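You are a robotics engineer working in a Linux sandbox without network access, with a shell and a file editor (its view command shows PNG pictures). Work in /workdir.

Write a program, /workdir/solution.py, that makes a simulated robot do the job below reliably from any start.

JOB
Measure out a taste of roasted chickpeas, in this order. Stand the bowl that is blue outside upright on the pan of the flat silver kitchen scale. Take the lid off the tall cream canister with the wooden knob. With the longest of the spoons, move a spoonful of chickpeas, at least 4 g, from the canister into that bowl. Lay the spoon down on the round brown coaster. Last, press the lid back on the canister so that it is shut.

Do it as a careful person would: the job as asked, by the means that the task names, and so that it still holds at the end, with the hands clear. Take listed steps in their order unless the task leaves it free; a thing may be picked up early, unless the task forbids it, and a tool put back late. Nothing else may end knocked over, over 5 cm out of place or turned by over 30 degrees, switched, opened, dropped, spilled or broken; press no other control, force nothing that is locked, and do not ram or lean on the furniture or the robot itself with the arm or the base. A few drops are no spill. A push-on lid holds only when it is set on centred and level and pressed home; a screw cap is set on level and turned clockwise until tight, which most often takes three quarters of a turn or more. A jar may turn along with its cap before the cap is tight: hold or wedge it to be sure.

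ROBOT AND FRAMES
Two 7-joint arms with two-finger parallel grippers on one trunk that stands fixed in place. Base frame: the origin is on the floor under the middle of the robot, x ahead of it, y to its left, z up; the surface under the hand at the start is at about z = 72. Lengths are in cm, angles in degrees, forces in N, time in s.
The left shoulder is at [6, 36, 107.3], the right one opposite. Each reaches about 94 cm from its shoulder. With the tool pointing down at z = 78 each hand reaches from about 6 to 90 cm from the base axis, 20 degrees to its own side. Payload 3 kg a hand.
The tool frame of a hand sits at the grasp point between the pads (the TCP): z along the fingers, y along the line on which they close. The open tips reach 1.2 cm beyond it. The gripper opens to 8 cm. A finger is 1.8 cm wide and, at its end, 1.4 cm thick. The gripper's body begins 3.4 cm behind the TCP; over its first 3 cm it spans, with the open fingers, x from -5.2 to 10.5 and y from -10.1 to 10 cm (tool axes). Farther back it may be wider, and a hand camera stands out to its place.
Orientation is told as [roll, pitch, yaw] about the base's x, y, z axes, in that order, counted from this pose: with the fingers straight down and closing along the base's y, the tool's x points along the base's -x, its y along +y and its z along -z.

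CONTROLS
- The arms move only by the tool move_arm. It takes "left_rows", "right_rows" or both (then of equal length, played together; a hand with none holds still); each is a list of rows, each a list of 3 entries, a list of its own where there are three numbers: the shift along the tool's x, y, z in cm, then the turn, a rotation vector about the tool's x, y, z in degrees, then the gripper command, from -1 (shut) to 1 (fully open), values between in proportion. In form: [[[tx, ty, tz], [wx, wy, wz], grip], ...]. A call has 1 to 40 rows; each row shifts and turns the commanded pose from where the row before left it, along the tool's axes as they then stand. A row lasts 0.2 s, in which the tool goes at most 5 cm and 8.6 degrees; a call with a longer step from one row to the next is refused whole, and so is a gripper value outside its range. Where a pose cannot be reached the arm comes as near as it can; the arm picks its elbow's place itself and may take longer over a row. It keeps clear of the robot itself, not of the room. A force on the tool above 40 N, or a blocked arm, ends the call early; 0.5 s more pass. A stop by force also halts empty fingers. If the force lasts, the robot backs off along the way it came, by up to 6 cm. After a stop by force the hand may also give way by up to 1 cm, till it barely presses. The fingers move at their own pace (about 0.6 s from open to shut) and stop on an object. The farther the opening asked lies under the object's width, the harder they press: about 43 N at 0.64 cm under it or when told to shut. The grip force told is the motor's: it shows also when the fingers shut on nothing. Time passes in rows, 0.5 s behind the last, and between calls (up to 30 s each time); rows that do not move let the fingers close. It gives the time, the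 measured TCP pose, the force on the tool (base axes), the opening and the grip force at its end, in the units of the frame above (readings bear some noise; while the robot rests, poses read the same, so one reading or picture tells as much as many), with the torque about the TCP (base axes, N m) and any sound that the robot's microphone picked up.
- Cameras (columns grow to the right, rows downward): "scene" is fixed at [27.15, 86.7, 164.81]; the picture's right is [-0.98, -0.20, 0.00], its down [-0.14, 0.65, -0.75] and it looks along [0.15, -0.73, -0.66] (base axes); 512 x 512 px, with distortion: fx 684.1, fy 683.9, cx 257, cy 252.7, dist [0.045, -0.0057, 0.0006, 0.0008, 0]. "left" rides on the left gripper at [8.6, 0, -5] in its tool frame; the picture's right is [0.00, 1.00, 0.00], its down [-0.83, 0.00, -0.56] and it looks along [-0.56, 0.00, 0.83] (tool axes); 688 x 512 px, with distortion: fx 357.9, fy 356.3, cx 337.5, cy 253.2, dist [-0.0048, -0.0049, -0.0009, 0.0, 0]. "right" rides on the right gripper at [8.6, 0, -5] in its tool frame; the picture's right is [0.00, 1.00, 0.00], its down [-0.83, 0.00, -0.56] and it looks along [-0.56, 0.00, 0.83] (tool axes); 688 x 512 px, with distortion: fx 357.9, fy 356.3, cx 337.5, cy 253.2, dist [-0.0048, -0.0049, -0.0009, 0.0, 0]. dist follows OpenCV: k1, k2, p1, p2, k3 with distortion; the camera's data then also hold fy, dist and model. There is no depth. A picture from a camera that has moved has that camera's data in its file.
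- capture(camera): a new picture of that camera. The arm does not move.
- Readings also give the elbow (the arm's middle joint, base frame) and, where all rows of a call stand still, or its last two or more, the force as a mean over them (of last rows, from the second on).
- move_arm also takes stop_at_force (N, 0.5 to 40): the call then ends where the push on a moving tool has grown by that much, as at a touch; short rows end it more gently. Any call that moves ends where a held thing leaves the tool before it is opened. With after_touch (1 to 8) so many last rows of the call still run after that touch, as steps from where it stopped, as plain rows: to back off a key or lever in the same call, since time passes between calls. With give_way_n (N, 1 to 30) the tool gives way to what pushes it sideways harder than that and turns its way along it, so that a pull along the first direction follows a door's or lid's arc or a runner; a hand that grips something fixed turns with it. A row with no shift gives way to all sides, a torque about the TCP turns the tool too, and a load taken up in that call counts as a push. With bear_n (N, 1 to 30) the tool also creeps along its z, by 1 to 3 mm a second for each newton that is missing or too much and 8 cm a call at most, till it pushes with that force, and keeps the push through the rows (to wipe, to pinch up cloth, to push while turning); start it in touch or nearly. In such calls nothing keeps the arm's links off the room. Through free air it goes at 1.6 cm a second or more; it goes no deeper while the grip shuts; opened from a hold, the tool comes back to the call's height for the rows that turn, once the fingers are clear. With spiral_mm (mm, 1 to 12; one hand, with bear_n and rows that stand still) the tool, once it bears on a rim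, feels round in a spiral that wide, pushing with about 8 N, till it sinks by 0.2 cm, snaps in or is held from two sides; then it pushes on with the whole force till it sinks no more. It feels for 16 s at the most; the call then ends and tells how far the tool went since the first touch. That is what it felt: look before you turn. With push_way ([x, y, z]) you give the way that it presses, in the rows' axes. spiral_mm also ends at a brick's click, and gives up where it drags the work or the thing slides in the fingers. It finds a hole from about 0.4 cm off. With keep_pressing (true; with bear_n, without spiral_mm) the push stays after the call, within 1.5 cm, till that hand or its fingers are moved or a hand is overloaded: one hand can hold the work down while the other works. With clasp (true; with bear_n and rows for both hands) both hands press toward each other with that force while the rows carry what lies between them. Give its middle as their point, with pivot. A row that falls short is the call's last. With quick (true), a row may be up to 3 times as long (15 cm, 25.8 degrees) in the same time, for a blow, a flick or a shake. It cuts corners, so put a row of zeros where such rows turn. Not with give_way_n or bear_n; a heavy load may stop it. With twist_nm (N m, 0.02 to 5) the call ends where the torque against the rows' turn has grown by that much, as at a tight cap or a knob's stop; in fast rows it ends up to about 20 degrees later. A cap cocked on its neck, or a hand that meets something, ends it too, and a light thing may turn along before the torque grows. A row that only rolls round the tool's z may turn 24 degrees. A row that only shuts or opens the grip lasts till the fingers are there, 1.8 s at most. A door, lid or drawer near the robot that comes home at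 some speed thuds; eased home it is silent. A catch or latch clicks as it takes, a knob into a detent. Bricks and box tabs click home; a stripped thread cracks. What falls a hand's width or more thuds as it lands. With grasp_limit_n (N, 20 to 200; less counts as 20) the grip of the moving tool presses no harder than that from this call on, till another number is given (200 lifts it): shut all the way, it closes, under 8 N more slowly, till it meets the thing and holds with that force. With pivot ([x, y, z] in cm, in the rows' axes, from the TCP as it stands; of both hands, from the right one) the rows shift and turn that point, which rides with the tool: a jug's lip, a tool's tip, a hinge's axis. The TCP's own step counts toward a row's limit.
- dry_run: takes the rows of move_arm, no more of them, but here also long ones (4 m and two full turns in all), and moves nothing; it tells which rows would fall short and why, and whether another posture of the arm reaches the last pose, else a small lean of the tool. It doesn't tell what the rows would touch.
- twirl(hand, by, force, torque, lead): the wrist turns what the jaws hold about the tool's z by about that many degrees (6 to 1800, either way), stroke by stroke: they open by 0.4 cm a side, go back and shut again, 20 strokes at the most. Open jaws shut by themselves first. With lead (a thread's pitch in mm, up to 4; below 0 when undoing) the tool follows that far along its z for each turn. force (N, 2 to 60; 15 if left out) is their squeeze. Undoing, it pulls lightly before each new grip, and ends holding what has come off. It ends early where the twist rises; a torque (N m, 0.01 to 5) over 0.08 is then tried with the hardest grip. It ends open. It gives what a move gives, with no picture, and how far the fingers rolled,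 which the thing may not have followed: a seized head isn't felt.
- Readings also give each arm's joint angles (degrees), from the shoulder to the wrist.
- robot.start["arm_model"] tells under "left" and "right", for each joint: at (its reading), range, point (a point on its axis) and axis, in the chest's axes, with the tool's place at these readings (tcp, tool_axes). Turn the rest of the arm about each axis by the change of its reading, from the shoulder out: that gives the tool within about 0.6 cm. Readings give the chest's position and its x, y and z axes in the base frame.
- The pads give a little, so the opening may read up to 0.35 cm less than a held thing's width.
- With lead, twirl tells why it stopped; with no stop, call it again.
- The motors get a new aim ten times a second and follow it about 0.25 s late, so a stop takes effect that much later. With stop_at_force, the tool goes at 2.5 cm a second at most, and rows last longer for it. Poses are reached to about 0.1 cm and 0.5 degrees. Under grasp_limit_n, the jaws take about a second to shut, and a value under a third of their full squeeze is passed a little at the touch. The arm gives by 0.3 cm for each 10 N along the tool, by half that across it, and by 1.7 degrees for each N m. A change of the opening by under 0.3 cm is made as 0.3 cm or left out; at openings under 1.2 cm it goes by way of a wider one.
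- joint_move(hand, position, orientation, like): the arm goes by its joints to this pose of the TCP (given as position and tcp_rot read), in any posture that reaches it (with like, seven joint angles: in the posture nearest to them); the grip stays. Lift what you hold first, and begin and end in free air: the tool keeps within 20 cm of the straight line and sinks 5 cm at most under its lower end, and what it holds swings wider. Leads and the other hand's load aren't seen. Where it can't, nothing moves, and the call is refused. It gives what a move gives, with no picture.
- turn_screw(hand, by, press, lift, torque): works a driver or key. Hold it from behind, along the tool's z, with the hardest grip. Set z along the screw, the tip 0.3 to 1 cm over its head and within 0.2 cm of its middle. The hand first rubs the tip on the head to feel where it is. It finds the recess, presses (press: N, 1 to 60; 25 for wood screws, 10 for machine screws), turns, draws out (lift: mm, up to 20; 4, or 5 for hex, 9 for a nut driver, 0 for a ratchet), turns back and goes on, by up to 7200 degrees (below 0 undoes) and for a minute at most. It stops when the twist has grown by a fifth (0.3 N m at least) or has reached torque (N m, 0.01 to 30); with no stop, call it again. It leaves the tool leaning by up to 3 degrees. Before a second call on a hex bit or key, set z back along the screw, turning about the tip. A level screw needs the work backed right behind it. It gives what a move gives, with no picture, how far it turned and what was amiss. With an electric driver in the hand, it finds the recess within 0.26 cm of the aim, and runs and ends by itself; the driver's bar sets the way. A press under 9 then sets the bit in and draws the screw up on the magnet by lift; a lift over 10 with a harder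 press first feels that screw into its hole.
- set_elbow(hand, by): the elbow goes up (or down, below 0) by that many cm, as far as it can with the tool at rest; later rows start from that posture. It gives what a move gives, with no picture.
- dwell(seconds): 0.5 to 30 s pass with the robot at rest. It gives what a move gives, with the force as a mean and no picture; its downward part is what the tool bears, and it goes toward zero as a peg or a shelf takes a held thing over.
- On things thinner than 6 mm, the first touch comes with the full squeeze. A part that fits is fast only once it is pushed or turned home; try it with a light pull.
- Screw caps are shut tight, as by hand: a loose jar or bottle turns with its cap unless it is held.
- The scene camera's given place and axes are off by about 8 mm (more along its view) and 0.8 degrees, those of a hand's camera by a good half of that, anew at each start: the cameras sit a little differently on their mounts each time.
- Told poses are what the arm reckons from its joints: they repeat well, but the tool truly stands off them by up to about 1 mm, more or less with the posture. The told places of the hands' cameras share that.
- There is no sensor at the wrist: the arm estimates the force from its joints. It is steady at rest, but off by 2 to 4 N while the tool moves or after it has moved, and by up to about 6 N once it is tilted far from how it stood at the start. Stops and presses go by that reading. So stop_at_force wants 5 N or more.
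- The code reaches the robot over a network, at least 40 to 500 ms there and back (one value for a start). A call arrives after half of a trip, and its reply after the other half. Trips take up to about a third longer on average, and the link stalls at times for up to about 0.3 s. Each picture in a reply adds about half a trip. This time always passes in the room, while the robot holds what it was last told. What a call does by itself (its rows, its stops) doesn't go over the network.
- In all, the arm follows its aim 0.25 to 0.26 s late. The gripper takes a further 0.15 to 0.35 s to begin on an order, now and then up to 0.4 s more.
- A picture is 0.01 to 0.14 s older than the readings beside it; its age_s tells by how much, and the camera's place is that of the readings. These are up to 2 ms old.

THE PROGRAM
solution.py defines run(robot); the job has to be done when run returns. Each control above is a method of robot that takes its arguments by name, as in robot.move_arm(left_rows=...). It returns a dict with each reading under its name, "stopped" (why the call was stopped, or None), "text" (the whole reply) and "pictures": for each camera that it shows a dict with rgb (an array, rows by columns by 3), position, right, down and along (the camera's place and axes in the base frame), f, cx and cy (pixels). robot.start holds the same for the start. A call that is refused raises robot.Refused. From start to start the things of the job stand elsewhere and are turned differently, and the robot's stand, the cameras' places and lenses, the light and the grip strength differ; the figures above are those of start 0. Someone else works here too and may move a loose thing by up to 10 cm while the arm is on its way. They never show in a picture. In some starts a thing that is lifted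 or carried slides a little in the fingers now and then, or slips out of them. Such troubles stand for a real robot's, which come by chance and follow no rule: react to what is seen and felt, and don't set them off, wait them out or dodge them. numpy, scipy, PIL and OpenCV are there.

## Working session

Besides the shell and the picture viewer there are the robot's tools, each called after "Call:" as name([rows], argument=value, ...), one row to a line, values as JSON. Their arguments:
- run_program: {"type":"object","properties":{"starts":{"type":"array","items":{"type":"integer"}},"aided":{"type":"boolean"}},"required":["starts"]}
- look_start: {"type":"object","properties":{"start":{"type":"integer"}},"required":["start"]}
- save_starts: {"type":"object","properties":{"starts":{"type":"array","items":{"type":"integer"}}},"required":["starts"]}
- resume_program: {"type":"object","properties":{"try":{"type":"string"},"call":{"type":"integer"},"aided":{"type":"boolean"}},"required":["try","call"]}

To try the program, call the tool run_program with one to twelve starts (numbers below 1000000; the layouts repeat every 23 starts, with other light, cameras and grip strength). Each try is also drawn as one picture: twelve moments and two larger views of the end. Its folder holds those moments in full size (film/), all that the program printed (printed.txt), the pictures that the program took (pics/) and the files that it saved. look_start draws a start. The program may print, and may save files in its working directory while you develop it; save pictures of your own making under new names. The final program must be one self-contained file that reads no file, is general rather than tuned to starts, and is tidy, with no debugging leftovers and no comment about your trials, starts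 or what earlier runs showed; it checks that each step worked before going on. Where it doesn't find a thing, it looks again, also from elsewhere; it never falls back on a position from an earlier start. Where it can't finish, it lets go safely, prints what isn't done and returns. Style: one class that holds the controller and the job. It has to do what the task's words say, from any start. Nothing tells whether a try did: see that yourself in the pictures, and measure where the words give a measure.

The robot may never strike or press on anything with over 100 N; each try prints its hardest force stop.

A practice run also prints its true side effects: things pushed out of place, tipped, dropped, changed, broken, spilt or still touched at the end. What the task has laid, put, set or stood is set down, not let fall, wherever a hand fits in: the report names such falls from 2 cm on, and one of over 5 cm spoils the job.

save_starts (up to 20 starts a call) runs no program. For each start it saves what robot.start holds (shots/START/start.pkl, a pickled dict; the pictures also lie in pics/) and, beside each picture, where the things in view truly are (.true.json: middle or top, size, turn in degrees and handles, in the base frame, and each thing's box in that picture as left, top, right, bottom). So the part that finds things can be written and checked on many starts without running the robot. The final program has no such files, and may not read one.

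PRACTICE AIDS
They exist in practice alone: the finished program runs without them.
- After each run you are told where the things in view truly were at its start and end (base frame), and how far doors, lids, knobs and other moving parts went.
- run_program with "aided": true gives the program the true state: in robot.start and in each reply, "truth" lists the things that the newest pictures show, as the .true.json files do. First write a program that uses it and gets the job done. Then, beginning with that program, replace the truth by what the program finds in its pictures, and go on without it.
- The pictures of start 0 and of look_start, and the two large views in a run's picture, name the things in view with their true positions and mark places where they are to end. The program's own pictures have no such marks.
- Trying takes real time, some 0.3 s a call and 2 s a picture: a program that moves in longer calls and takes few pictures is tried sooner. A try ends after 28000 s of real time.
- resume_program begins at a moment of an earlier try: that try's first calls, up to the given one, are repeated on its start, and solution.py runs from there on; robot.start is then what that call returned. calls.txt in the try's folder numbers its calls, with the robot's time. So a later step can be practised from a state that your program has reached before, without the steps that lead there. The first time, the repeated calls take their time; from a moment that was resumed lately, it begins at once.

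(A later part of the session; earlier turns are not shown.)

```bash
cd /workdir && cat src/b_motion.py src/c_plan.py
```

```text
class TasteJob:
    """The controller of both arms and the job that it does."""

    def __init__(self, robot):
        self.robot = robot
        self.reading = robot.start
        self.opening = dict.fromkeys(HANDS, OPEN)
        self.mount_error = dict.fromkeys(HANDS, np.eye(4))
        self.things = {}
        self.clutter = None
        self.table_box = None
        self.hand = "left"
        self.held = self.lost = self.last_sound = None
        self.in_hand = self.hold_bias = np.eye(4)
        self.good_grip = self.laden = self.spoon_rolled = self.spoon_fell = False
        self.fill = 5.0
        self.spoonfuls = 0
        self.empty_grams, self.grams = np.nan, 0.0

    # ------------------------------------------------------------------ moving

    def tool(self, hand=None):
        hand = hand or self.hand
        pose = shift(*self.reading[hand + "_position"])
        pose[:3, :3] = Rotation.from_euler("xyz", self.reading[hand + "_tcp_rot"], degrees=True).as_matrix()
        return pose @ DOWN

    @staticmethod
    def stance(hand, x, y, z, yaw, pitch):
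        return shift(x, SIDE[hand] * y, z) @ turn(z=SIDE[hand] * yaw) @ turn(y=pitch) @ DOWN

    def rows(self, paths):
        """The arguments of a call that leads hands through poses, one a row."""
        rows = {}
        for hand, path in paths.items():
            steps = [inv(a) @ b for a, b in zip([self.tool(hand), *path], path)]
            rows[hand + "_rows"] = [[step[:3, 3].tolist(), rotvec(step).tolist(), self.opening[hand] / 4 - 1]
                                    for step in steps]
        return rows

    def send(self, paths, **options):
        """Make one call, and note any sound and whether the held thing is still there."""
        self.reading = self.robot.move_arm(**self.rows(paths), **options)
        for sound in re.findall("snap|pop", str(self.reading.get("heard"))):
            self.last_sound = sound
        if self.held:
            self.things[self.held] = self.tool() @ self.in_hand
            if self.reading[self.hand + "_gripper_width"] < GRIP_WIDTH[self.held][0]:
                self.lost, self.held, self.laden = self.held, None, False
                raise RuntimeError(f"the {self.lost} slipped out of the fingers")

    def play(self, paths, **options):
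        """Follow paths of any length; False if a hand stopped short.

        The bowl is carried in short calls, since it can sink onto the table without leaving the fingers.
        """
        length, most = max(map(len, paths.values())), 2 if self.held == "bowl" and not options else 40
        for first in range(0, length, most):
            piece = {hand: (path + path[-1:] * length)[first:min(first + most, length)] for hand, path in paths.items()}
            self.send(piece, **options)
            if self.reading["stopped"] or not all(alike(self.tool(h), piece[h][-1], 0.8, 3.0) for h in piece):
                return False
        return True

    def winding(self, hand, pose):
        """The tool's yaw, counted so that the wrist never turns through its stop."""
        x, y, _ = pose[:3, 3] - SHOULDER[hand]
        about = np.degrees(np.arctan2(y, x)) + self.posture(hand, pose).twist
        return about + wrap(heading(pose @ DOWN) - about)

    def route(self, hand, goals, step=3.0, spin=7.5, pivot=(0, 0, 0), far=False):
        """Poses through the goals, on which the point `pivot` of the tool's frame goes straight.

        The tool takes the shortest turn, but on a `far` way the one that the wrist's stop allows.
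        """
        poses = [self.tool(hand)]
        for goal in goals:
            a, b = (np.append(place(pose, pivot), attitude(pose)) for pose in (poses[-1], goal))
            b[5] = a[5] + (self.winding(hand, goal) - self.winding(hand, poses[-1]) if far else wrap(b[5] - a[5]))
            count = int(max(np.linalg.norm((b - a)[:3]) / step, np.linalg.norm((b - a)[3:]) / spin)) + 1
            for mix in np.linspace(a, b, count + 1)[1:]:
                poses.append(shift(*mix[:3]) @ turn(z=mix[5]) @ turn(*mix[3:5]) @ DOWN @ inv(shift(*pivot)))
        return poses[1:]

    def move(self, goals, step=3.0, spin=7.5, pivot=(0, 0, 0), **options):
        return self.play({self.hand: self.route(self.hand, goals, step, spin, pivot)}, **options)

    def go(self, goals, *pace, **options):
        """Like `move`, but the hand has to arrive."""
        arrived = self.move(goals, *pace, **options)
        if not arrived and not self.reading["stopped"] and alike(self.tool(), goals[-1], 3.0, 5.0):
            arrived = self.move(goals[-1:], *pace, **options)
        if not arrived:
            raise RuntimeError(f"the {self.hand} hand stopped short: {self.reading['stopped'] or 'out of reach'}")

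    def rise(self, height, step=3.0):
        self.go([shift(z=height) @ self.tool()], step)

    def stay(self, rows=1, **options):
        self.send({self.hand: [self.tool()] * rows}, **options)

    def set_jaws(self, opening):
        self.opening[self.hand] = opening
        self.stay(3)

    def pace(self):
        """Step, turn and pivot of a row, to suit what is held."""
        if self.laden:
            return 1.0, 3.0, place(self.in_hand, SPOON_HOLLOW)
        if self.held:
            return 1.3 if self.held == "bowl" else 2.2, 5.5, self.in_hand[:3, 3]
        return 3.2, 7.5, (0, 0, 0)

    def way(self, goal):
        """Poses that lead to a goal over or round what is in the way; a load is kept as low as may be."""
        if alike(self.tool(), goal, 4.0, 30.0):
            return [goal]
        far = not alike(self.tool(), goal, 10.0, 30.0)
        line = np.array([self.tool(), *self.route(self.hand, [goal], *self.pace(), far)])
        across = unit(np.cross(goal[:3, 3] - line[0, :3, 3], (0, 0, 1)))
        inward = unit((SHOULDER[self.hand] - line[:, :3, 3].mean(0)) * (1, 1, 0))
        bows = [np.zeros(3), *(size * side for size in (5, 10, 16) for side in (across, -across, inward))]
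        wanted, toll = {None: 3.0, "spoon": 2.5}.get(self.held, 1.3), 3.0 if self.held else 0.5
        detours = [(toll * lift + np.linalg.norm(bow), lift, bow) for lift in LIFTS for bow in bows]
        best, least = None, np.inf
        for cost, lift, bow in sorted(detours, key=lambda detour: detour[0]):
            if cost >= least:
                break
            path = line.copy()
            path[:, :3, 3] += np.sin(np.linspace(0, np.pi, len(line)))[:, None] * bow
            path[:, 2, 3] = np.maximum(path[:, 2, 3], line[:, 2, 3].min() + lift)
            want = np.maximum(wanted - self.hand_room(self.hand, path, load=self.load()), 0)
            want += np.maximum(1.0 - self.arm_room(self.hand, path), 0)
            cost += 100 * (want.max() + want.mean())
            if cost < least:
                best, least = path, cost
        return [pose for pose in (*best, goal) if not alike(pose, line[0], 0.05, 0.1)]

    def in_reach(self, path):
        """Whether the working hand gets to a path and along it, as the robot itself reckons."""
        way = self.way(path[0])[:-1]
        poses = [*way[::len(way) // 20 + 2], *path]
        return "fall short" not in self.robot.dry_run(**self.rows({self.hand: poses}))["text"]

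    def travel(self, goal):
        step, spin, pivot = self.pace()
        self.go(self.way(goal), 1.25 * step, 1.1 * spin, pivot)

    def unwind(self):
        """Bring an arm that has run into its joints' stops back to the posture in which it began."""
        self.move([shift(z=max(TABLE + 30 - self.tool()[2, 3], 1)) @ self.tool()], 1.5)
        if self.tool()[2, 3] > TABLE + 20:
            position, orientation, like = (self.robot.start[self.hand + key]
                                           for key in ("_position", "_tcp_rot", "_joint angles"))
            self.reading = self.robot.joint_move(hand=self.hand, position=position, orientation=orientation, like=like)
            self.stay()

    def use(self, hand):
        """Make a hand the working one, with the other one out of its way."""
        self.hand = OTHER[hand]
        self.park()
        self.hand = hand

    def park(self):
        goal = self.stance(self.hand, *PARKED)
        if not alike(self.tool(), goal, 2.0):
            self.travel(goal)

    # ------------------------------------------------------------------ planning

    @staticmethod
    def posture(hand, poses):
        """With the elbow up: the wrist's place, the forearm's roll, the wrist's bend and its twist for tool poses."""
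        across, along = poses[..., :3, 0], poses[..., :3, 2]
        wrist = flange = poses[..., :3, 3] - WRIST_BACK * along
        for _ in range(3):
            line = wrist - SHOULDER[hand]
            reach, line = np.sqrt(dot(line, line)), unit(line)
            cosine = (reach ** 2 + FOREARM ** 2 - UPPER_ARM ** 2) / (2 * reach * FOREARM)
            slope, under = np.arccos(np.clip(cosine, -1, 1)) + np.radians(12), unit(line * line[..., 2:] - (0, 0, 1))
            forearm = np.cos(slope) * line + np.sin(slope) * under
            outward = unit(forearm - dot(forearm, along) * along)
            wrist = flange - WRIST_ASIDE * outward
        inward = np.cos(slope) * under - np.sin(slope) * line
        angles = (np.arctan2(dot(np.cross(forearm, inward), along), dot(inward, along)),
                  np.arccos(np.clip(dot(forearm, along), -1, 1)),
                  np.arctan2(dot(np.cross(outward, across), along), -dot(outward, across)))
        roll, bend, twist = np.degrees(angles)[..., 0]
        return Posture(wrist, roll, bend, WRIST_MIDDLE[hand] + wrap(twist - WRIST_MIDDLE[hand]))

    def arm_room(self, hand, poses):
        """Margin to the shoulders, the arm's full stretch, a straight wrist and the wrist's stop, all scaled as cm."""
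        wrist, _, bend, twist = self.posture(hand, poses)
        joints = wrist, poses[..., :3, 3] - WRIST_BACK * poses[..., :3, 2]
        margins = [np.linalg.norm((joint - shoulder)[..., :2], axis=-1) - SHOULDER_ROOM
                   for joint in joints for shoulder in SHOULDER.values()]
        stretch = UPPER_ARM + FOREARM - 0.5 - np.linalg.norm(wrist - SHOULDER[hand], axis=-1)
        to_stop = WRIST_SWING - np.abs(twist - WRIST_MIDDLE[hand])
        return np.minimum.reduce([*margins, stretch, bend / 6, to_stop / 10])

    def clearance(self, points, ignore=()):
        """Distance from points to the nearest thing or clutter."""
        cells = (points - (AREA[0], AREA[2], TABLE + CELL / 2)) / CELL
        nearest = ndimage.map_coordinates(self.clutter, np.moveaxis(cells, -1, 0), order=1, mode="nearest")
        for name, pose in self.things.items():
            if name != self.held and name not in ignore:
                length, width, rounding, height = SOLID[name]
                local = place(inv(pose), points)
                side = np.hypot(*np.moveaxis(np.maximum(np.abs(local[..., :2]) - (length, width), 0), -1, 0)) - rounding
                top = local[..., 2] - height
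                gap = np.hypot(np.maximum(side, 0), np.maximum(top, 0)) + np.minimum(np.maximum(side, top), 0)
                nearest = np.minimum(nearest, gap)
        return nearest

    def ground(self, name, pose):
        """Height of the surface under a thing at this place."""
        if name == "lid" and (self.lid_is_on() or apart(pose, self.things["canister"]) < 3):
            return TABLE + LID_SEAT
        x, y, _ = np.abs(place(inv(self.things["scale"]), pose[:3, 3]))
        return TABLE + PAN[2, 3] * (name != "scale" and x < 11 and y < 8.5)

    def load(self):
        """Points of the held thing in the tool's frame."""
        return place(self.in_hand, BODY[self.held][::5]) if self.held else np.zeros((0, 3))

    def hand_room(self, hand, poses, ignore=(), load=np.zeros((0, 3))):
        wrist = self.posture(hand, poses).wrist
        wrist = np.minimum(self.clearance(wrist[..., None, :], ignore)[..., 0], wrist[..., 2] - TABLE) - 6.5
        return np.minimum(self.clearance(place(poses, np.vstack([HAND, load])), ignore).min(-1), wrist)

    def room(self, hand, poses, ignore=(), load=np.zeros((0, 3))):
        return np.minimum(self.hand_room(hand, poses, ignore, load), self.arm_room(hand, poses))

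    def effort(self, hand, poses):
        """A small cost for the wrist's turn from its present pose to each of these."""
        return np.abs(self.posture(hand, poses).twist - self.posture(hand, self.tool(hand)).twist) / 1500

    def roomiest(self, paths, ignore=(), cost=0.0):
        """Index of the best among paths of the working hand, an array of shape (paths, poses, 4, 4)."""
        hand, arm = self.hand_room(self.hand, paths, ignore).min(1), self.arm_room(self.hand, paths).min(1)
        strain = np.abs(self.posture(self.hand, paths).roll).max(1) / 250
        worth = merit(hand) + merit(arm) - strain ** 2 - self.effort(self.hand, paths[:, 0]) - cost
        room = np.minimum(hand, arm)
        ranking = [index for index in np.argsort(-worth - 10 * (room > 0)) if room[index] > -0.5]
        if not ranking:
            raise RuntimeError(f"the {self.hand} hand has no room")
        return next((index for index in ranking[:8] if room[index] > 0 and self.in_reach(paths[index])), ranking[0])

    def plan_transfer(self, name, grips, target, base):
        """Hand and grip with which a round thing is best brought to a target pose on the thing `base`."""
        plans = []
        for hand, grip in itertools.product(HANDS, grips):
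            picks = self.things[name] @ HEADINGS @ grip
            room = self.room(hand, picks, (name,))
            there = self.room(hand, target @ HEADINGS @ grip, (name, base))
            twist = self.posture(hand, picks).twist[:, None] - self.posture(hand, target @ HEADINGS @ grip).twist
            worth = (merit(np.minimum(room[:, None], there)) - np.abs(twist) / 1000).max(1) - self.effort(hand, picks)
            best = worth.argmax()
            plans.append((worth[best] + 0.05 * (hand == self.hand), hand, HEADINGS[best] @ grip))
        return max(plans, key=lambda plan: plan[0])[1:]

    def spoon_room(self, hand, grips, name, path):
        """For each grip, the margin with which the hand leads the spoon along a path at a thing."""
        poses = self.things[name] @ HEADINGS[:, None, None] @ path[:, None] @ grips
        return self.room(hand, poses, LOW_THINGS).min(1).max(0)

    def plan_spoon(self, grips, scooping):
        """Hand and grip for what the spoon has still to do, and whether it can be taken so where it lies."""
        plans = []
        for hand in HANDS:
            pick = self.room(hand, self.things["spoon"] @ grips, LOW_THINGS)
            work = rest = self.spoon_room(hand, grips, "coaster", SPOON_REST[None])
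            if scooping:
                work = np.minimum(self.spoon_room(hand, grips, "canister", scoop_path(self.fill + DIG)[2:]),
                                  self.spoon_room(hand, grips, "bowl", POUR))
            for index, grip in enumerate(grips):
                worth = sum(weight * max(merit(room[index]) + (room[index] > LEAST_ROOM), floor)
                            for weight, room, floor in ((1.0, work, -np.inf), (0.6, pick, 0), (0.3, rest, 0)))
                plans.append((worth - 0.02 * index, hand, grip, pick[index] > LEAST_ROOM))
        return max(plans, key=lambda plan: plan[0])[1:]

    def any_spoon_grip(self, grips):
        """Hand and grip with which the spoon is most easily taken up just to move it, and whether they have room."""
        rooms = np.array([self.room(hand, self.things["spoon"] @ grips, LOW_THINGS) for hand in HANDS])
        hand, grip = np.unravel_index(np.argmax(merit(rooms) - 0.01 * np.arange(len(grips))), rooms.shape)
        return HANDS[hand], grips[grip], rooms[hand, grip] > 0

    def plan_drag(self):
        """Hand, its pose on the spoon and a pull that brings the spoon to where it is easier to grip."""
        spoons, touches = PULLS @ self.things["spoon"], self.things["spoon"] @ TOUCHES
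        gap = self.clearance(place(spoons, BODY["spoon"][::3]), LOW_THINGS).min((1, 2))
        grip = np.max([self.room(hand, spoons[:, -1:] @ CARRY_GRIPS, LOW_THINGS).max(1) for hand in HANDS], 0)
        room = np.array([np.minimum(self.room(hand, touches, LOW_THINGS),
                                    self.room(hand, PULLS[:, -1:] @ touches, LOW_THINGS)) for hand in HANDS])
        worth = merit(room) + np.minimum(grip, 10 * gap)[:, None] / 5 + 10 * (room > 0)
        hand, pull, touch = np.unravel_index(worth.argmax(), worth.shape)
        if room[hand, pull, touch] < -0.5:
            raise RuntimeError("the spoon lies out of the hands' reach")
        return HANDS[hand], touches[touch], PULLS[pull, -1]

    def spoon_space(self):
        """Points low over the table that the hand needs to take the spoon up and to lay it down."""
        hand, grip, _ = self.plan_spoon(SCOOP_GRIPS, True)
        rests = self.things["coaster"] @ HEADINGS @ SPOON_REST @ grip
        poses = [self.things["spoon"] @ grip, rests[self.room(hand, rests, LOW_THINGS).argmax()]]
        points = np.vstack(place(np.array(poses), HAND))
        return points[points[:, 2] < TABLE + 7]

    def pan_place(self):
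        """The bowl's place on the pan: a little aside if it would crowd the spoon."""
        pan = self.things["scale"] @ PAN
        x, y, _ = place(inv(pan) @ self.things["spoon"], (-4.5, 0, 0))
        return pan @ shift(y=-1.5 * np.sign(y) if np.hypot(x, y) < 21 else 0.0)

    def free_place(self, next_hand, next_grip, reserved=None):
        """A pose on the bare table for the held thing, from which a hand can take it up again."""
        low, high = self.table_box
        spots = block((low[0], high[0]), (low[1], high[1]), (TABLE, TABLE), 2.5)
        spots = spots[self.clearance(spots + (0, 0, 0.5)) > SOLID[self.held][2] + 1]
        poses = (np.array([shift(*spot) for spot in spots])[:, None] @ HEADINGS[::2]).reshape(-1, 4, 4)
        points = place(poses, BODY[self.held][::5])
        room = np.minimum(points[..., :2] - low, high - points[..., :2]).min((1, 2)) + 3
        room = np.minimum(room, 0.6 * self.clearance(points).min(1))
        if reserved is not None:
            gap = np.linalg.norm(poses[:, None, :2, 3] - reserved[:, :2], axis=2).min(1) - SOLID[self.held][2]
            room = np.minimum(room, np.maximum(gap, 0.6 + 0.05 * gap))
        cost = np.linalg.norm(poses[:, :2, 3] - self.things[self.held][:2, 3], axis=1) / 300
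        keep = np.argsort(cost - merit(room))[:900]
        poses, tools = poses[keep], self.holding(poses[keep])
        room = np.minimum.reduce([room[keep], self.room(self.hand, tools), self.room(next_hand, poses @ next_grip)])
        if not len(room) or room.max() < 0:
            raise RuntimeError(f"there is no free place for the {self.held}")
        return poses[np.argmax(merit(room) - cost[keep] - self.effort(self.hand, tools))]
```

```bash
cd /workdir && cat src/d_vision.py
```

```text
    # ------------------------------------------------------------------ seeing

    def snap(self, hand):
        """A new picture with its camera data and a mask of the fingers."""
        picture = self.robot.capture(camera=hand)["pictures"][hand]
        told = np.eye(4)
        told[:3] = np.column_stack([picture[key] for key in ("right", "down", "along", "position")])
        told[:3, :3] = Rotation.from_matrix(told[:3, :3]).as_matrix()
        rgb = np.asarray(picture["rgb"], np.float32)
        view = {"hand": hand, "told": told, "camera": told @ self.mount_error[hand], "picture": picture,
                "log": np.log(cv2.GaussianBlur(rgb, (0, 0), 0.7) + 20), "hidden": np.zeros(rgb.shape[:2], np.uint8)}
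        half = self.reading[hand + "_gripper_width"] / 2
        for side in (-1, 1):
            self.hide(view, view["hidden"], place(self.tool(hand), (FINGER + (0, half, 0)) * (1, side, 1)))
        return view

    @staticmethod
    def project(view, points, camera=None):
        """Pixels at which points show in a picture."""
        local = place(inv(view["camera"] if camera is None else camera), points)
        lens = view["picture"]
        depth = np.maximum(local[..., 2], 0.5)
        x, y = local[..., 0] / depth, local[..., 1] / depth
        k1, k2, p1, p2, k3 = lens["dist"]
        r2 = np.minimum(x * x + y * y, 2.0)
        gain = 1 + r2 * (k1 + r2 * (k2 + r2 * k3))
        return np.stack([lens["cx"] + lens["f"] * (x * gain + 2 * p1 * x * y + p2 * (r2 + 2 * x * x)),
                         lens["cy"] + lens["fy"] * (y * gain + 2 * p2 * x * y + p1 * (r2 + 2 * y * y))], -1)

    def hide(self, view, mask, points):
        hull = cv2.convexHull(np.round(self.project(view, points)).astype(np.int32))
        cv2.fillConvexPoly(mask, hull, 1)
        cv2.polylines(mask, [hull], True, 1, 7)

    def screened(self, view, name, top):
        """Mask of the fingers and of the things that may hide a thing whose top is at this height."""
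        mask = view["hidden"].copy()
        for other, pose in self.things.items():
            if name not in (other, self.held) and (other == self.held or pose[2, 3] + SOLID[other][3] > top + 1):
                for part in SHAPES[other]:
                    self.hide(view, mask, place(pose, part[0]))
        return mask

    @staticmethod
    def sample(image, pixels, outside=0.0):
        pixels = pixels.astype(np.float32)
        return cv2.remap(image, pixels[..., 0], pixels[..., 1], cv2.INTER_LINEAR,
                         borderMode=cv2.BORDER_CONSTANT, borderValue=(outside,) * 4)

    @staticmethod
    def trace(flat, points, spacing):
        """Evenly spaced points on the hull of a flattened body, with outward normals."""
        corners = cv2.convexHull(flat.astype(np.float32), returnPoints=False)[:, 0]
        corners = np.append(corners, corners[0])
        sides = np.diff(flat[corners], axis=0)
        lengths = np.linalg.norm(sides, axis=1) + 1e-9
        ends = np.cumsum(lengths)
        count = int(np.clip(ends[-1] / spacing, 24, 160))
        at = (np.arange(count) + 0.5) * ends[-1] / count
        side = np.searchsorted(ends, at)
        back = ((ends[side] - at) / lengths[side])[:, None]
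        traced = points[corners[side]] * back + points[corners[side + 1]] * (1 - back)
        return traced, sides[side, ::-1] * (1, -1) / lengths[side, None], flat[corners].astype(np.float32)

    def outline(self, flatten, name, spacing):
        """For each part of a thing, the points and normals of its visible outline."""
        parts = SHAPES[name]
        traced = [self.trace(flatten(part[0]), part[0], spacing) for part in parts]
        result = []
        for index, (points, normals, _) in enumerate(traced):
            keep = np.ones(len(points), bool)
            if parts[index][3]:
                probes = flatten(points) + 0.3 * spacing * normals
                for other in traced[:index] + traced[index + 1:]:
                    keep &= [cv2.pointPolygonTest(other[2], tuple(map(float, p)), False) < 0 for p in probes]
            result.append((points[keep], normals[keep]))
        return result

    def edges(self, view, name, pose, reach, hidden):
        """Search up to `reach` cm across a thing's outline for edges in the picture."""
        px_per_cm = view["picture"]["f"] / np.linalg.norm(pose[:3, 3] - view["camera"][:3, 3])
        span = int(np.clip(reach * px_per_cm, 3, 45))
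        steps = np.arange(-span - 1, span + 2)
        found = []
        outline = self.outline(lambda points: self.project(view, place(pose, points)), name, 4.0)
        for index, (points, normals) in enumerate(outline):
            contrast = SHAPES[name][index][1]
            pixels = self.project(view, place(pose, points))
            seen = np.zeros(0, bool)
            if len(points):
                seen = self.sample(hidden, pixels[:, None] + normals[:, None] * [[-3], [3]], 1).max(1) == 0
            if not seen.any():
                continue
            points, normals, pixels = points[seen], normals[seen], pixels[seen]
            line = pixels[:, None] + steps[:, None] * normals[:, None]
            aside = normals[:, None, ::-1] * (1, -1)
            colours = sum(self.sample(view["log"], line + k * aside, np.nan) for k in (-1.5, 0, 1.5)) / 3
            drop, sharp = (np.nan_to_num((c[:, :-2] - c[:, 2:]) @ contrast) for c in (colours, np.exp(colours)))
            if contrast is MIRROR:
                drop, sharp = np.maximum(drop, -0.6 * drop), np.maximum(sharp, -0.6 * sharp)
            inner = steps[2:-2]
            peak = (drop[:, 1:-1] >= drop[:, :-2]) & (drop[:, 1:-1] > drop[:, 2:])
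            score = peak * drop[:, 1:-1] * np.exp(-0.7 * (inner / span) ** 2)
            near = np.abs(inner - inner[score.argmax(1), None]) <= 2
            rows, best = np.arange(len(points)), (near * sharp[:, 1:-1]).argmax(1)
            a, b, c = (sharp[rows, best + k] for k in range(3))
            offset = inner[best] + np.clip(0.5 * (c - a) / np.maximum(2 * b - a - c, 1e-6), -1, 1)
            found.append(np.c_[points, normals, pixels + offset[:, None] * normals,
                               score.max(1) > 0.07, np.full(len(points), index)])
        return np.vstack(found) if found else np.zeros((0, 9))

    def misfit(self, view, pose, edges, camera=None):
        pixels = self.project(view, place(pose, edges[:, :3]), camera)
        return ((pixels - edges[:, 5:7]) * edges[:, 3:5]).sum(1)

    def fit(self, view, name, start, freedom, reach=0.8, pivot=np.eye(4)):
        """Refine a pose on the picture's edges.

        `freedom` tells how far each of the six coordinates of the frame `pivot` on the thing may be
        off. Gives the pose, the share of the visible outline that lies on edges, and those edges.
        """
        basis = np.diag(freedom)[:, np.nonzero(freedom)[0]]
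        hidden = self.screened(view, name, start[2, 3] + SOLID[name][3])
        px_per_cm = view["picture"]["f"] / np.linalg.norm(start[:3, 3] - view["camera"][:3, 3])

        def moved(x):
            return start @ pivot @ nudge(basis @ x) @ inv(pivot)

        x = np.zeros(basis.shape[1])
        for span in (reach, reach / 2, 0.2, 0.2):
            edges = self.edges(view, name, moved(x), span, hidden)
            strong = edges[edges[:, 7] > 0]
            if len(strong) < 20:
                return start, 0.0, strong
            width = max(0.6, 0.2 * span * px_per_cm)
            for _ in range(4):
                error = self.misfit(view, moved(x), strong)
                slope = np.column_stack([self.misfit(view, moved(x + step), strong) - error
                                         for step in 1e-3 * np.eye(len(x))]) / 1e-3
                weighted = slope.T / (1 + (error / width) ** 2)
                x = x - np.linalg.solve(weighted @ slope + 4 * np.eye(len(x)), weighted @ error + 4 * x)
        agree = (edges[:, 7] > 0) & (np.abs(self.misfit(view, moved(x), edges)) < max(1.2, 0.13 * px_per_cm))
        parts = [agree[edges[:, 8] == index] for index in range(len(SHAPES[name]))]
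        shares = [part.mean() for part in parts if len(part) >= 20] or [0.0]
        return moved(x), float(min(agree.mean(), np.mean(shares))), edges[agree]

    def triangulate(self, views, name, pose):
        """Refine all six coordinates of a pose on pictures from different places."""
        freedom = FREEDOM[name] + ASKEW

        def errors(x):
            return np.concatenate([self.misfit(view, pose @ nudge(freedom * x), edges) for view, edges in seen] + [x])

        for reach in (1.2, 0.8, 0.5):
            finds = [(view, *self.fit(view, name, pose, freedom, reach)) for view in views]
            seen = [(view, edges) for view, _, support, edges in finds if support > 0.5]
            pose = pose @ nudge(freedom * optimize.least_squares(errors, np.zeros(6), loss="soft_l1").x)
        return pose

    @staticmethod
    def floor_grid(cell, z):
        x, y = np.meshgrid(np.arange(AREA[0], AREA[1], cell), np.arange(AREA[2], AREA[3], cell), indexing="ij")
        return np.dstack([x, y, np.full_like(x, z)])

    def edge_maps(self, view, contrast, z, cell):
        """How well the picture, laid on a level plane, shows an edge in each of 16 directions."""
        pixels = self.project(view, self.floor_grid(cell, z))
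        flat = self.sample(cv2.GaussianBlur(view["log"] @ np.float32(contrast), (0, 0), 0.7), pixels)
        seen = cv2.erode(1 - self.sample(view["hidden"], pixels, 1), np.ones((5, 5), np.uint8))
        dx, dy = (-cv2.Sobel(flat, cv2.CV_32F, axis, 1 - axis) / 4 for axis in (0, 1))
        size = np.hypot(dx, dy) + 1e-6
        strength = seen * size ** 2 / (size ** 2 + 0.15 ** 2)
        maps = []
        for angle in np.arange(16) * np.pi / 8:
            along = (np.float32(np.cos(angle)) * dx + np.float32(np.sin(angle)) * dy) / size
            along = np.maximum(along, -0.85 * along if contrast is MIRROR else 0)
            maps.append(cv2.dilate(strength * along ** 4, np.ones((3, 3), np.uint8)))
        return maps

    def candidates(self, view, name, foot):
        """Likely poses of a thing that stands at height `foot`, from a search of the whole picture."""
        cell, pad = 0.25, 60
        layers = []
        for part, (points, normals) in zip(SHAPES[name], self.outline(lambda p: p[:, :2], name, 0.6)):
            if part[2] is not None:
                maps = [np.pad(m, pad) for m in self.edge_maps(view, part[1], foot + part[2], cell)]
                every = 1 + len(points) // 48
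                layers.append((maps, points[::every], np.degrees(np.arctan2(*normals[::every, ::-1].T))))
        rows, cols = np.array(layers[0][0][0].shape) - 2 * pad
        best, best_yaw = np.zeros((2, rows, cols), np.float32)
        for yaw in range(0, 360, 3) if FREEDOM[name][5] else [0]:
            score = np.ones((rows, cols), np.float32)
            for maps, points, angles in layers:
                total = np.zeros_like(score)
                offsets = np.round(place(turn(z=yaw), points)[:, :2] / cell).astype(int) + pad
                for (i, j), way in zip(offsets, np.round((angles + yaw) / 22.5).astype(int) % 16):
                    total += maps[way][i:i + rows, j:j + cols]
                score *= total / len(points)
            best_yaw[score > best] = yaw
            best = np.maximum(best, score)
        best = cv2.GaussianBlur(best, (0, 0), 0.7) ** (1 / len(layers))
        poses = []
        while len(poses) < 3 and best.max() > 0.25:
            i, j = np.unravel_index(best.argmax(), best.shape)
            pose = shift(AREA[0] + i * cell, AREA[2] + j * cell, foot) @ turn(z=best_yaw[i, j])
            poses.append((float(best[i, j]), pose))
            best[max(i - 12, 0):i + 13, max(j - 12, 0):j + 13] = 0
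        return poses

    def identify(self, views):
        """Place each thing where the pictures agree best that it stands."""
        for name in ("bowl", "scale", "coaster", "spoon", "lid"):
            foot = TABLE + LID_SEAT * (name == "lid")
            finds = [find for view in views for find in self.candidates(view, name, foot)]
            merits = [sum(score ** 4 for score, other in finds if alike(pose, other, 3.0, 20.0)) for _, pose in finds]
            if max(merits, default=0) > 0.1:
                leader = finds[np.argmax(merits)][1]
                self.things[name] = max((find for find in finds if alike(leader, find[1], 3.0, 20.0)),
                                        key=lambda find: find[0])[1]
        if "lid" in self.things:
            self.things["canister"] = self.things["lid"] @ shift(z=-LID_SEAT)

    def calibrate(self, views):
        """Correct both cameras' mounts, and the things' poses, so that all pictures agree."""
        names = [name for name in self.things if name != "canister"]
        spread = np.concatenate([(0.4, 0.4, 0.4, 0.3, 0.3, 0.3)] * 2 + [FREEDOM[name] for name in names])
        start, x = [np.eye(4), np.eye(4)] + [self.things[name] for name in names], np.zeros((spread > 0).sum())

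        def poses(x):
            deltas = np.zeros(len(spread))
            deltas[spread > 0] = x * spread[spread > 0]
            return dict(zip([*HANDS, *names], (p @ nudge(d) for p, d in zip(start, deltas.reshape(-1, 6)))))

        def errors(x):
            now = poses(x)
            return np.concatenate([self.misfit(view, now[name], edges, view["told"] @ now[view["hand"]])
                                   for view, name, edges in seen] + [3 * x])

        for reach in (2.0, 0.8):
            seen = []
            for view, name in itertools.product(views, names):
                _, support, edges = self.fit(view, name, self.things[name], FREEDOM[name] + reach * UPWARD, reach)
                if support > 0.5:
                    seen.append((view, name, edges))
            x = optimize.least_squares(errors, x, loss="soft_l1", f_scale=reach, max_nfev=12).x
            found = poses(x)
            self.mount_error = {hand: found.pop(hand) for hand in HANDS}
            self.things.update(found, canister=found["lid"] @ shift(z=-LID_SEAT))
            for view in views:
                view["camera"] = view["told"] @ self.mount_error[view["hand"]]

    @staticmethod
    def covered(view):
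        """Where a picture shows something other than the dark, plain table."""
        colour = cv2.GaussianBlur(view["log"], (0, 0), 1.5)
        colour -= np.median(colour[view["hidden"] == 0], axis=0)
        mask = (colour.mean(2) > 0.7) | (np.abs(colour[..., 0] - colour[..., 1]) > 0.1)
        labels, _ = ndimage.label(1 - cv2.morphologyEx(np.uint8(mask), cv2.MORPH_CLOSE, np.ones((13, 13), np.uint8)))
        return np.uint8(labels != np.bincount(labels[labels > 0]).argmax())

    def map_clutter(self, views):
        """Distance to whatever else stands around: the space through which no picture sees bare table."""
        cells = np.stack([self.floor_grid(CELL, TABLE + (k + 0.5) * CELL) for k in range(20)], 2)
        filled, empty = np.zeros((2, *cells.shape[:3]), int)
        for view in views:
            known = view["hidden"].copy()
            for name, pose in self.things.items():
                self.hide(view, known, place(pose, BODY[name]))
            pixels = self.project(view, cells).reshape(len(cells), -1, 2)
            masks = 1 - known, self.covered(view)
            seen, covered = (self.sample(mask, pixels).reshape(filled.shape) for mask in masks)
            filled += seen & covered
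            empty += seen & (1 - covered)
        labels, _ = ndimage.label((filled > 1) & (empty == 0))
        standing = np.isin(labels, labels[:, :, :2]) & (labels > 0)
        for level in range(1, cells.shape[2]):
            standing[..., level] |= standing[..., level - 1] & (empty[..., level] == 0)
        standing[0, 0, 0] = True
        standing = np.pad(standing, ((0, 0), (0, 0), (0, 8)))
        self.clutter = CELL * (ndimage.distance_transform_edt(~standing) - ndimage.distance_transform_edt(standing))
```

```bash
cd /workdir && sed -n 1,330p src/e_job.py
```

```text
    def fill_depth(self, view):
        """How far under the canister's rim its plain wall gives way to chickpeas."""
        canister, depths = self.things["canister"], np.arange(2.0, 9.0, 0.1)
        wall = np.array([lathe((5.1, CANISTER_HEIGHT - depth)) for depth in depths])
        eye = place(inv(canister), view["camera"][:3, 3])
        mouth = eye + (wall - eye) * (eye[2] - CANISTER_HEIGHT) / (eye[2] - wall[..., 2:])
        seen = np.hypot(mouth[..., 0], mouth[..., 1]) < 4.4
        red = view["log"][..., 0]
        grain = np.abs(cv2.GaussianBlur(red, (0, 0), 1.0) - cv2.GaussianBlur(red, (0, 0), 2.0))
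        rough = (self.sample(grain, self.project(view, place(canister, wall))) * seen).sum(1) / (seen.sum(1) + 1e-6)
        return depths[np.argmax(rough > (rough.min() + np.percentile(rough, 75)) / 2)]

    def read_display(self, view):
        """The three digits that the scale shows, or NaN if they aren't clear."""
        x, y = np.mgrid[21:-21:-1, 49:-22:-1] / 16
        pixels = self.project(view, place(self.things["scale"] @ DISPLAY, np.dstack([x, y, 0 * x])))
        ink = -self.sample(np.float32(view["picture"]["rgb"]).mean(2), pixels)
        match = np.array([cv2.matchTemplate(ink, digit, cv2.TM_CCOEFF_NORMED) for digit in DIGITS])
        match = np.array(np.split(match, 3, axis=2))
        row, column = np.unravel_index(match.max(1).sum(0).argmax(), match.shape[2:])
        match = match[..., row, column]
        return float(match.argmax(1) @ (100, 10, 1)) if match.max(1).min() > 0.8 else np.nan

    def guesses(self, view, name):
        """Poses in which a thing may be that isn't where it was."""
        known = self.things[name]
        guesses = [guess for foot in {TABLE, TABLE + PAN[2, 3], self.ground(name, known)}
                   for _, guess in self.candidates(view, name, foot) if self.ground(name, guess) == foot]
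        if name == "spoon" and self.spoon_fell:
            guesses += [self.things[vessel] @ turn(z=yaw) @ shift(y=aside) @ leaning
                        for vessel, leaning in LEANING.items() for yaw in range(0, 360, 6) for aside in (-1.8, 0, 1.8)]
        return [guess for guess in guesses if apart(guess, known) < 25]

    def look(self, name, askew=False):
        """Update a thing's pose from a new picture; gives the picture, or None if the thing isn't seen."""
        view, known = self.snap(self.hand), self.things[name]
        askew = askew or tilt(known) > 3

        def refine(guess):
            loose = (ROLLED if tilt(guess) < 3 else PITCHED) if name == "spoon" else ASKEW if askew else UPWARD
            return (guess, *self.fit(view, name, guess, FREEDOM[name] + loose))

        finds = [refine(known)]
        if finds[0][2] < 0.7:
            finds += map(refine, self.guesses(view, name))
        guess, pose, support, edges = max(finds, key=lambda find: find[2] * min(len(find[3]), 100))
        if support < (0.45 if guess is known or alike(pose, known, 1.0, 10) else 0.6) or len(edges) < 36:
            return None
        if name == "spoon":
            self.spoon_rolled = tilt(guess) < 3 and abs(pose[2, 1]) > np.sin(np.radians(9))
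            pose = levelled(pose, guess[2, 3]) if tilt(guess) < 3 else pose
        elif not askew:
            pose[2, 3] = guess[2, 3]
        elif tilt(pose) < 6:
            foot = self.ground(name, pose)
            pose = levelled(pose, foot if abs(pose[2, 3] - foot) < 0.7 else pose[2, 3])
        if name == "lid" and self.lid_is_on() and pose[2, 3] == TABLE + LID_SEAT:
            self.things["canister"] = shift(*pose[:2, 3], TABLE)
        self.things[name] = pose
        return view

    def lookouts(self, point, heights):
        """Bring the camera over a point, to another side of it at each turn of the loop."""
        cost = np.zeros(len(HEADINGS))
        for height in heights:
            poses = shift(*point) @ HEADINGS @ shift(4, 6, height) @ LOOK_DOWN
            best = self.roomiest(poses[:, None], cost=cost)
            cost += np.roll(0.5 * np.abs(np.linspace(-1, 1, len(cost))), best)
            self.travel(poses[best])
            yield

    def inspect(self, name, heights=(28, 32, 36), askew=False):
        """Look at a thing from above, from one side after another till it is seen; gives the picture."""
        for _ in self.lookouts(place(self.things[name], (0, 0, SOLID[name][3])), heights):
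            view = self.look(name, askew)
            if view:
                return view
        raise RuntimeError(f"the {name} is not to be seen")

    def find(self, name, askew=False):
        """Look for a thing from here and, if need be, from other places."""
        return self.look(name, askew) or self.inspect(name, askew=askew)

    def search(self, name):
        """Look for a thing that has got away from the fingers, beginning with the surface under it."""
        pose = self.things[name]
        self.things[name] = levelled(pose, self.ground(name, pose))
        self.find(name, askew=True)

    def spoon_is_leaning(self):
        return tilt(self.things["spoon"]) > 10

    def side_views(self):
        """Pictures of the spoon from its two sides, as far as the hand gets there."""
        spoon = levelled(self.things["spoon"], self.things["spoon"][2, 3])
        sides, yaws = np.array(list(itertools.product((0, 180), (-20, 0, 15, 165, 180, 200)))).T
        poses = np.array([spoon @ turn(z=side) @ shift(0, 17, 27) @ turn(z=yaw) @ LOOK_DOWN
                          for side, yaw in zip(sides, yaws)])
        sight = np.linspace(place(spoon, SPOON_HOLLOW), (poses @ CAMERA)[:, :3, 3], 12)[2:]
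        cost = -merit(np.maximum(self.clearance(sight, LOW_THINGS).min(0), 0))
        for _ in range(2):
            best = self.roomiest(poses[:, None], cost=cost)
            cost += 3 * (sides == sides[best])
            self.travel(poses[best])
            yield self.snap(self.hand)

    def spoon_is_upturned(self):
        """Whether the spoon lies hollow down, which only a look from its side tells."""
        self.inspect("spoon")
        view, spoon = next(self.side_views()), self.things["spoon"]
        upright, upturned = (self.fit(view, "spoon", pose, FREEDOM["spoon"] + ROLLED, 1.5)[1]
                             for pose in (spoon, spoon @ UPTURN))
        return upturned > upright

    def weigh(self):
        """The grams that the scale shows, or NaN if its display can't be read from any side."""
        for _ in self.lookouts(place(self.things["scale"] @ DISPLAY, (-4, 0, 0)), (26, 24, 28)):
            view = self.look("scale")
            grams = self.read_display(view) if view else np.nan
            if not np.isnan(grams):
                return grams
        return np.nan

    def survey(self):
        """Find all things with both cameras, calibrate these, and map the clutter."""
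        views, self.things = [], {}
        for lap in range(3):
            for x, y, z, yaw, pitch in SURVEY:
                goals = {hand: self.stance(hand, x - 5 * lap, y + 5 * lap, z + 3 * lap, yaw, pitch) for hand in HANDS}
                self.play({hand: self.route(hand, [goals[hand]], far=True) for hand in HANDS})
                views += [self.snap(hand) for hand in HANDS]
            self.identify(views)
            if len(self.things) == len(SHAPES):
                break
        else:
            raise RuntimeError("not found: " + ", ".join(set(SHAPES) - set(self.things)))
        self.calibrate(views)
        self.map_clutter(views)
        points = np.vstack([place(pose, BODY[name]) for name, pose in self.things.items()])
        points = points[points[:, 2] < TABLE + 2, :2]
        self.table_box = points.min(0), points.max(0)

    # ------------------------------------------------------------------ handling

    def take(self, name, plan):
        """Grasp a thing with the hand and grip that `plan` gives, and follow it if it is moved."""
        for _ in range(4):
            hand, grip = plan()
            self.use(hand)
            self.opening[hand] = GAP[name]
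            planned = self.things[name]
            self.travel(shift(z=HOVER) @ self.things[name] @ grip)
            self.find(name)
            if alike(planned, self.things[name], 1.5, 25) and self.descend(name, grip) and self.grasp(name):
                return
        raise RuntimeError(f"the {name} could not be grasped")

    def lower(self, goal, beyond):
        """Go down to a pose, and a little beyond it, till a touch; gives the height that is left over the pose.

        The force reading is noisy, so a touch that comes too early counts only if it comes twice.
        """
        short = self.tool()[2, 3] - goal[2, 3]
        for _ in range(2):
            self.move([shift(z=short - 0.4) @ goal, shift(z=-beyond) @ goal], 0.25, stop_at_force=6)
            short = self.tool()[2, 3] - goal[2, 3]
            if short < 0.4:
                break
        return short

    def level_spoon(self, goal):
        """Press the handle flat with the shut fingers, since a spoon that is gripped aslant flips over."""
        self.set_jaws(0.0)
        self.lower(goal, 0.0)
        self.go([shift(z=3) @ goal], 0.5)
        self.set_jaws(GAP["spoon"])
        return self.look("spoon")

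    def descend(self, name, grip):
        """Lower the open fingers round a thing; False if it has gone or something is in the way."""
        goal = self.things[name] @ grip
        self.travel(shift(z=HOVER - 3) @ goal)
        there = self.move([shift(z=3) @ goal], 0.5, stop_at_force=GUARD_N) and self.look(name)
        if there and name == "spoon" and self.spoon_rolled and alike(goal, self.things[name] @ grip, 0.8, 5):
            there = self.level_spoon(self.things[name] @ grip)
        if there and alike(goal, self.things[name] @ grip, 0.8, 5):
            short = self.lower(self.things[name] @ grip, 1.0 if name == "spoon" else 0.0)
            if name == "spoon" and short < 2.2:
                self.things[name] = shift(z=max(short, 0)) @ self.things[name]
                self.rise(0.15)
                return True
            if short < 0.4:
                return True
        self.rise(HOVER - 3)
        self.find(name)
        return False

    def grasp(self, name):
        """Shut the fingers and note how the thing lies in them; False if they don't have it."""
        self.set_jaws(0.0)
        narrowest, widest = GRIP_WIDTH[name]
        if narrowest < self.reading[self.hand + "_gripper_width"] < widest:
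            known = self.things[name]
            view = self.snap(self.hand)
            pose, support, _ = self.fit(view, name, known, FREEDOM[name] + UPWARD)
            if support > 0.4:
                pose[2, 3] = known[2, 3]
                self.held, self.in_hand = name, inv(self.tool()) @ pose
                self.hold_bias = inv(self.fit_held(view, self.in_hand, SLIDE[name])[0]) @ self.in_hand
                return True
        self.set_jaws(GAP[name])
        self.rise(HOVER)
        self.search(name)
        return False

    def fit_held(self, view, in_hand, freedom):
        """Refine the held thing's pose in the tool's frame; gives it with its support in the picture."""
        pose, support, _ = self.fit(view, self.held, self.tool() @ in_hand, freedom, 0.5, inv(in_hand) @ PINCH)
        return inv(self.tool()) @ pose, support

    def check_hold(self):
        """See whether the held thing has swung or slid in the fingers, and allow for that."""
        if self.held == "spoon" and self.good_grip and self.reading[self.hand + "_gripper_width"] < 0.4:
            self.good_grip, self.laden, self.spoon_fell = False, False, True
            raise RuntimeError("the spoon has flipped in the fingers")
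        view, slide = self.snap(self.hand), np.array(SLIDE[self.held])
        expected = self.in_hand @ inv(self.hold_bias)
        best = max(0.5, self.fit_held(view, expected, 0.01 * slide)[1] + 0.06)
        for x, y in SWINGS[self.held]:
            pose, support = self.fit_held(view, swing(x, y) @ expected, slide)
            if support - abs(y) / 500 > best:
                best, self.in_hand = support - abs(y) / 500, pose @ self.hold_bias
        self.things[self.held] = self.tool() @ self.in_hand

    def laying_grip(self):
        """The tool's pose in the held thing's frame as that is laid down.

        A spoon that droops far is pressed back up by its base, so that the hand stays off the table.
        """
        grip = inv(self.in_hand)
        lean = np.degrees(np.arctan2(grip[2, 0], -grip[2, 2])) * (self.held == "spoon")
        return grip @ swing(0, np.clip(lean, *LEAN_LIMITS) - lean)

    def holding(self, poses):
        """The tool poses that bring the held thing to poses."""
        return poses @ np.where(poses[..., 2:3, 3:] < TABLE + 6, self.laying_grip(), inv(self.in_hand))

    def carry(self, pose):
        goal, body = self.holding(pose), BODY[self.held]
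        sag = place(pose, body)[:, 2].min() - place(goal @ self.in_hand, body)[:, 2].min()
        self.travel(shift(z=max(sag, 0)) @ goal)

    def best_heading(self, target, path=np.eye(4)[None], ignore=()):
        """The turn about a target's axis at which the held thing is best led along a path there."""
        return target @ HEADINGS[self.roomiest(self.holding(target @ HEADINGS[:, None] @ path), ignore)]

    def hover(self, base, aim, height):
        """Carry the held thing over the pose that `aim` gives on the thing `base`, and follow that if it is moved."""
        for _ in range(5):
            planned, hold, pose = self.things[base], self.in_hand, aim()
            self.carry(shift(z=height) @ pose)
            self.check_hold()
            self.find(base)
            if alike(planned, self.things[base], 1.0, 10) and alike(hold, self.in_hand, 5.0, 8):
                pose = self.things[base] @ inv(planned) @ pose
                self.carry(shift(z=height) @ pose)
                return pose
        raise RuntimeError(f"the {base} does not stay in its place")

    def release(self):
        name, self.held = self.held, None
        self.set_jaws(GAP[name])
        self.go([shift(z=3) @ self.tool(), shift(z=HOVER) @ self.tool()], 1.5)

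    def set_down(self, pose):
        """Lower the held thing from just above a pose till it rests there, and let go."""
        name = self.held
        if self.lower(self.holding(pose), 0.0 if name == "spoon" else 1.5) > 1.5:
            raise RuntimeError(f"something is in the way of the {name}")
        self.release()
        self.things[name] = levelled(pose, pose[2, 3])
        self.find(name, askew=True)

    def put_aside(self, next_hand, next_grip, reserved=None):
        pose = self.free_place(next_hand, next_grip, reserved)
        self.carry(shift(z=3.0 if self.held == "spoon" else 1.8) @ pose)
        self.check_hold()
        self.set_down(pose)

    # ------------------------------------------------------------------ the job

    def bowl_is_on_pan(self):
        bowl = self.things["bowl"]
        return alike(bowl, self.things["scale"] @ PAN, 3.0 if self.spoonfuls else 2.2) and tilt(bowl) < 6

    def lid_is_on(self):
        return self.held != "lid" and alike(self.things["lid"], shift(z=LID_SEAT) @ self.things["canister"], 0.8)

    def stand_bowl(self):
        """Stand the bowl on the pan unless it is there, and weigh it while it is empty."""
        if not self.held and not self.bowl_is_on_pan():
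            self.take("bowl", lambda: self.plan_transfer("bowl", RIM_GRIPS, self.pan_place(), "scale"))
            self.rise(3.4, 1.0)
            self.check_hold()
        if self.held:
            self.set_down(self.hover("scale", lambda: self.best_heading(self.pan_place(), ignore=("scale",)), 1.8))
        if not self.spoonfuls:
            self.empty_grams = self.weigh()
        if not self.bowl_is_on_pan():
            raise RuntimeError("the bowl does not stand upright in the middle of the pan")

    def take_lid(self):
        seat = shift(z=LID_SEAT) @ self.things["canister"]
        self.take("lid", lambda: self.plan_transfer("lid", [KNOB_GRIP], seat, "canister"))
        self.rise(2.5, 0.4)
        self.check_hold()

    def open_canister(self):
        """Lay the lid on the table, and see how full the canister is."""
        if not self.held and self.things["lid"][2, 3] > TABLE + 5:
            self.take_lid()
            if self.last_sound != "pop" and not self.look("canister"):
                self.set_down(levelled(self.things["lid"], TABLE + LID_SEAT))
                raise RuntimeError("the lid did not come off")
        if self.held:
            self.put_aside(self.hand, self.laying_grip(), self.spoon_space())
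        self.fill = self.fill_depth(self.inspect("canister", (21, 26, 31)))

    def turn_spoon_over(self):
```

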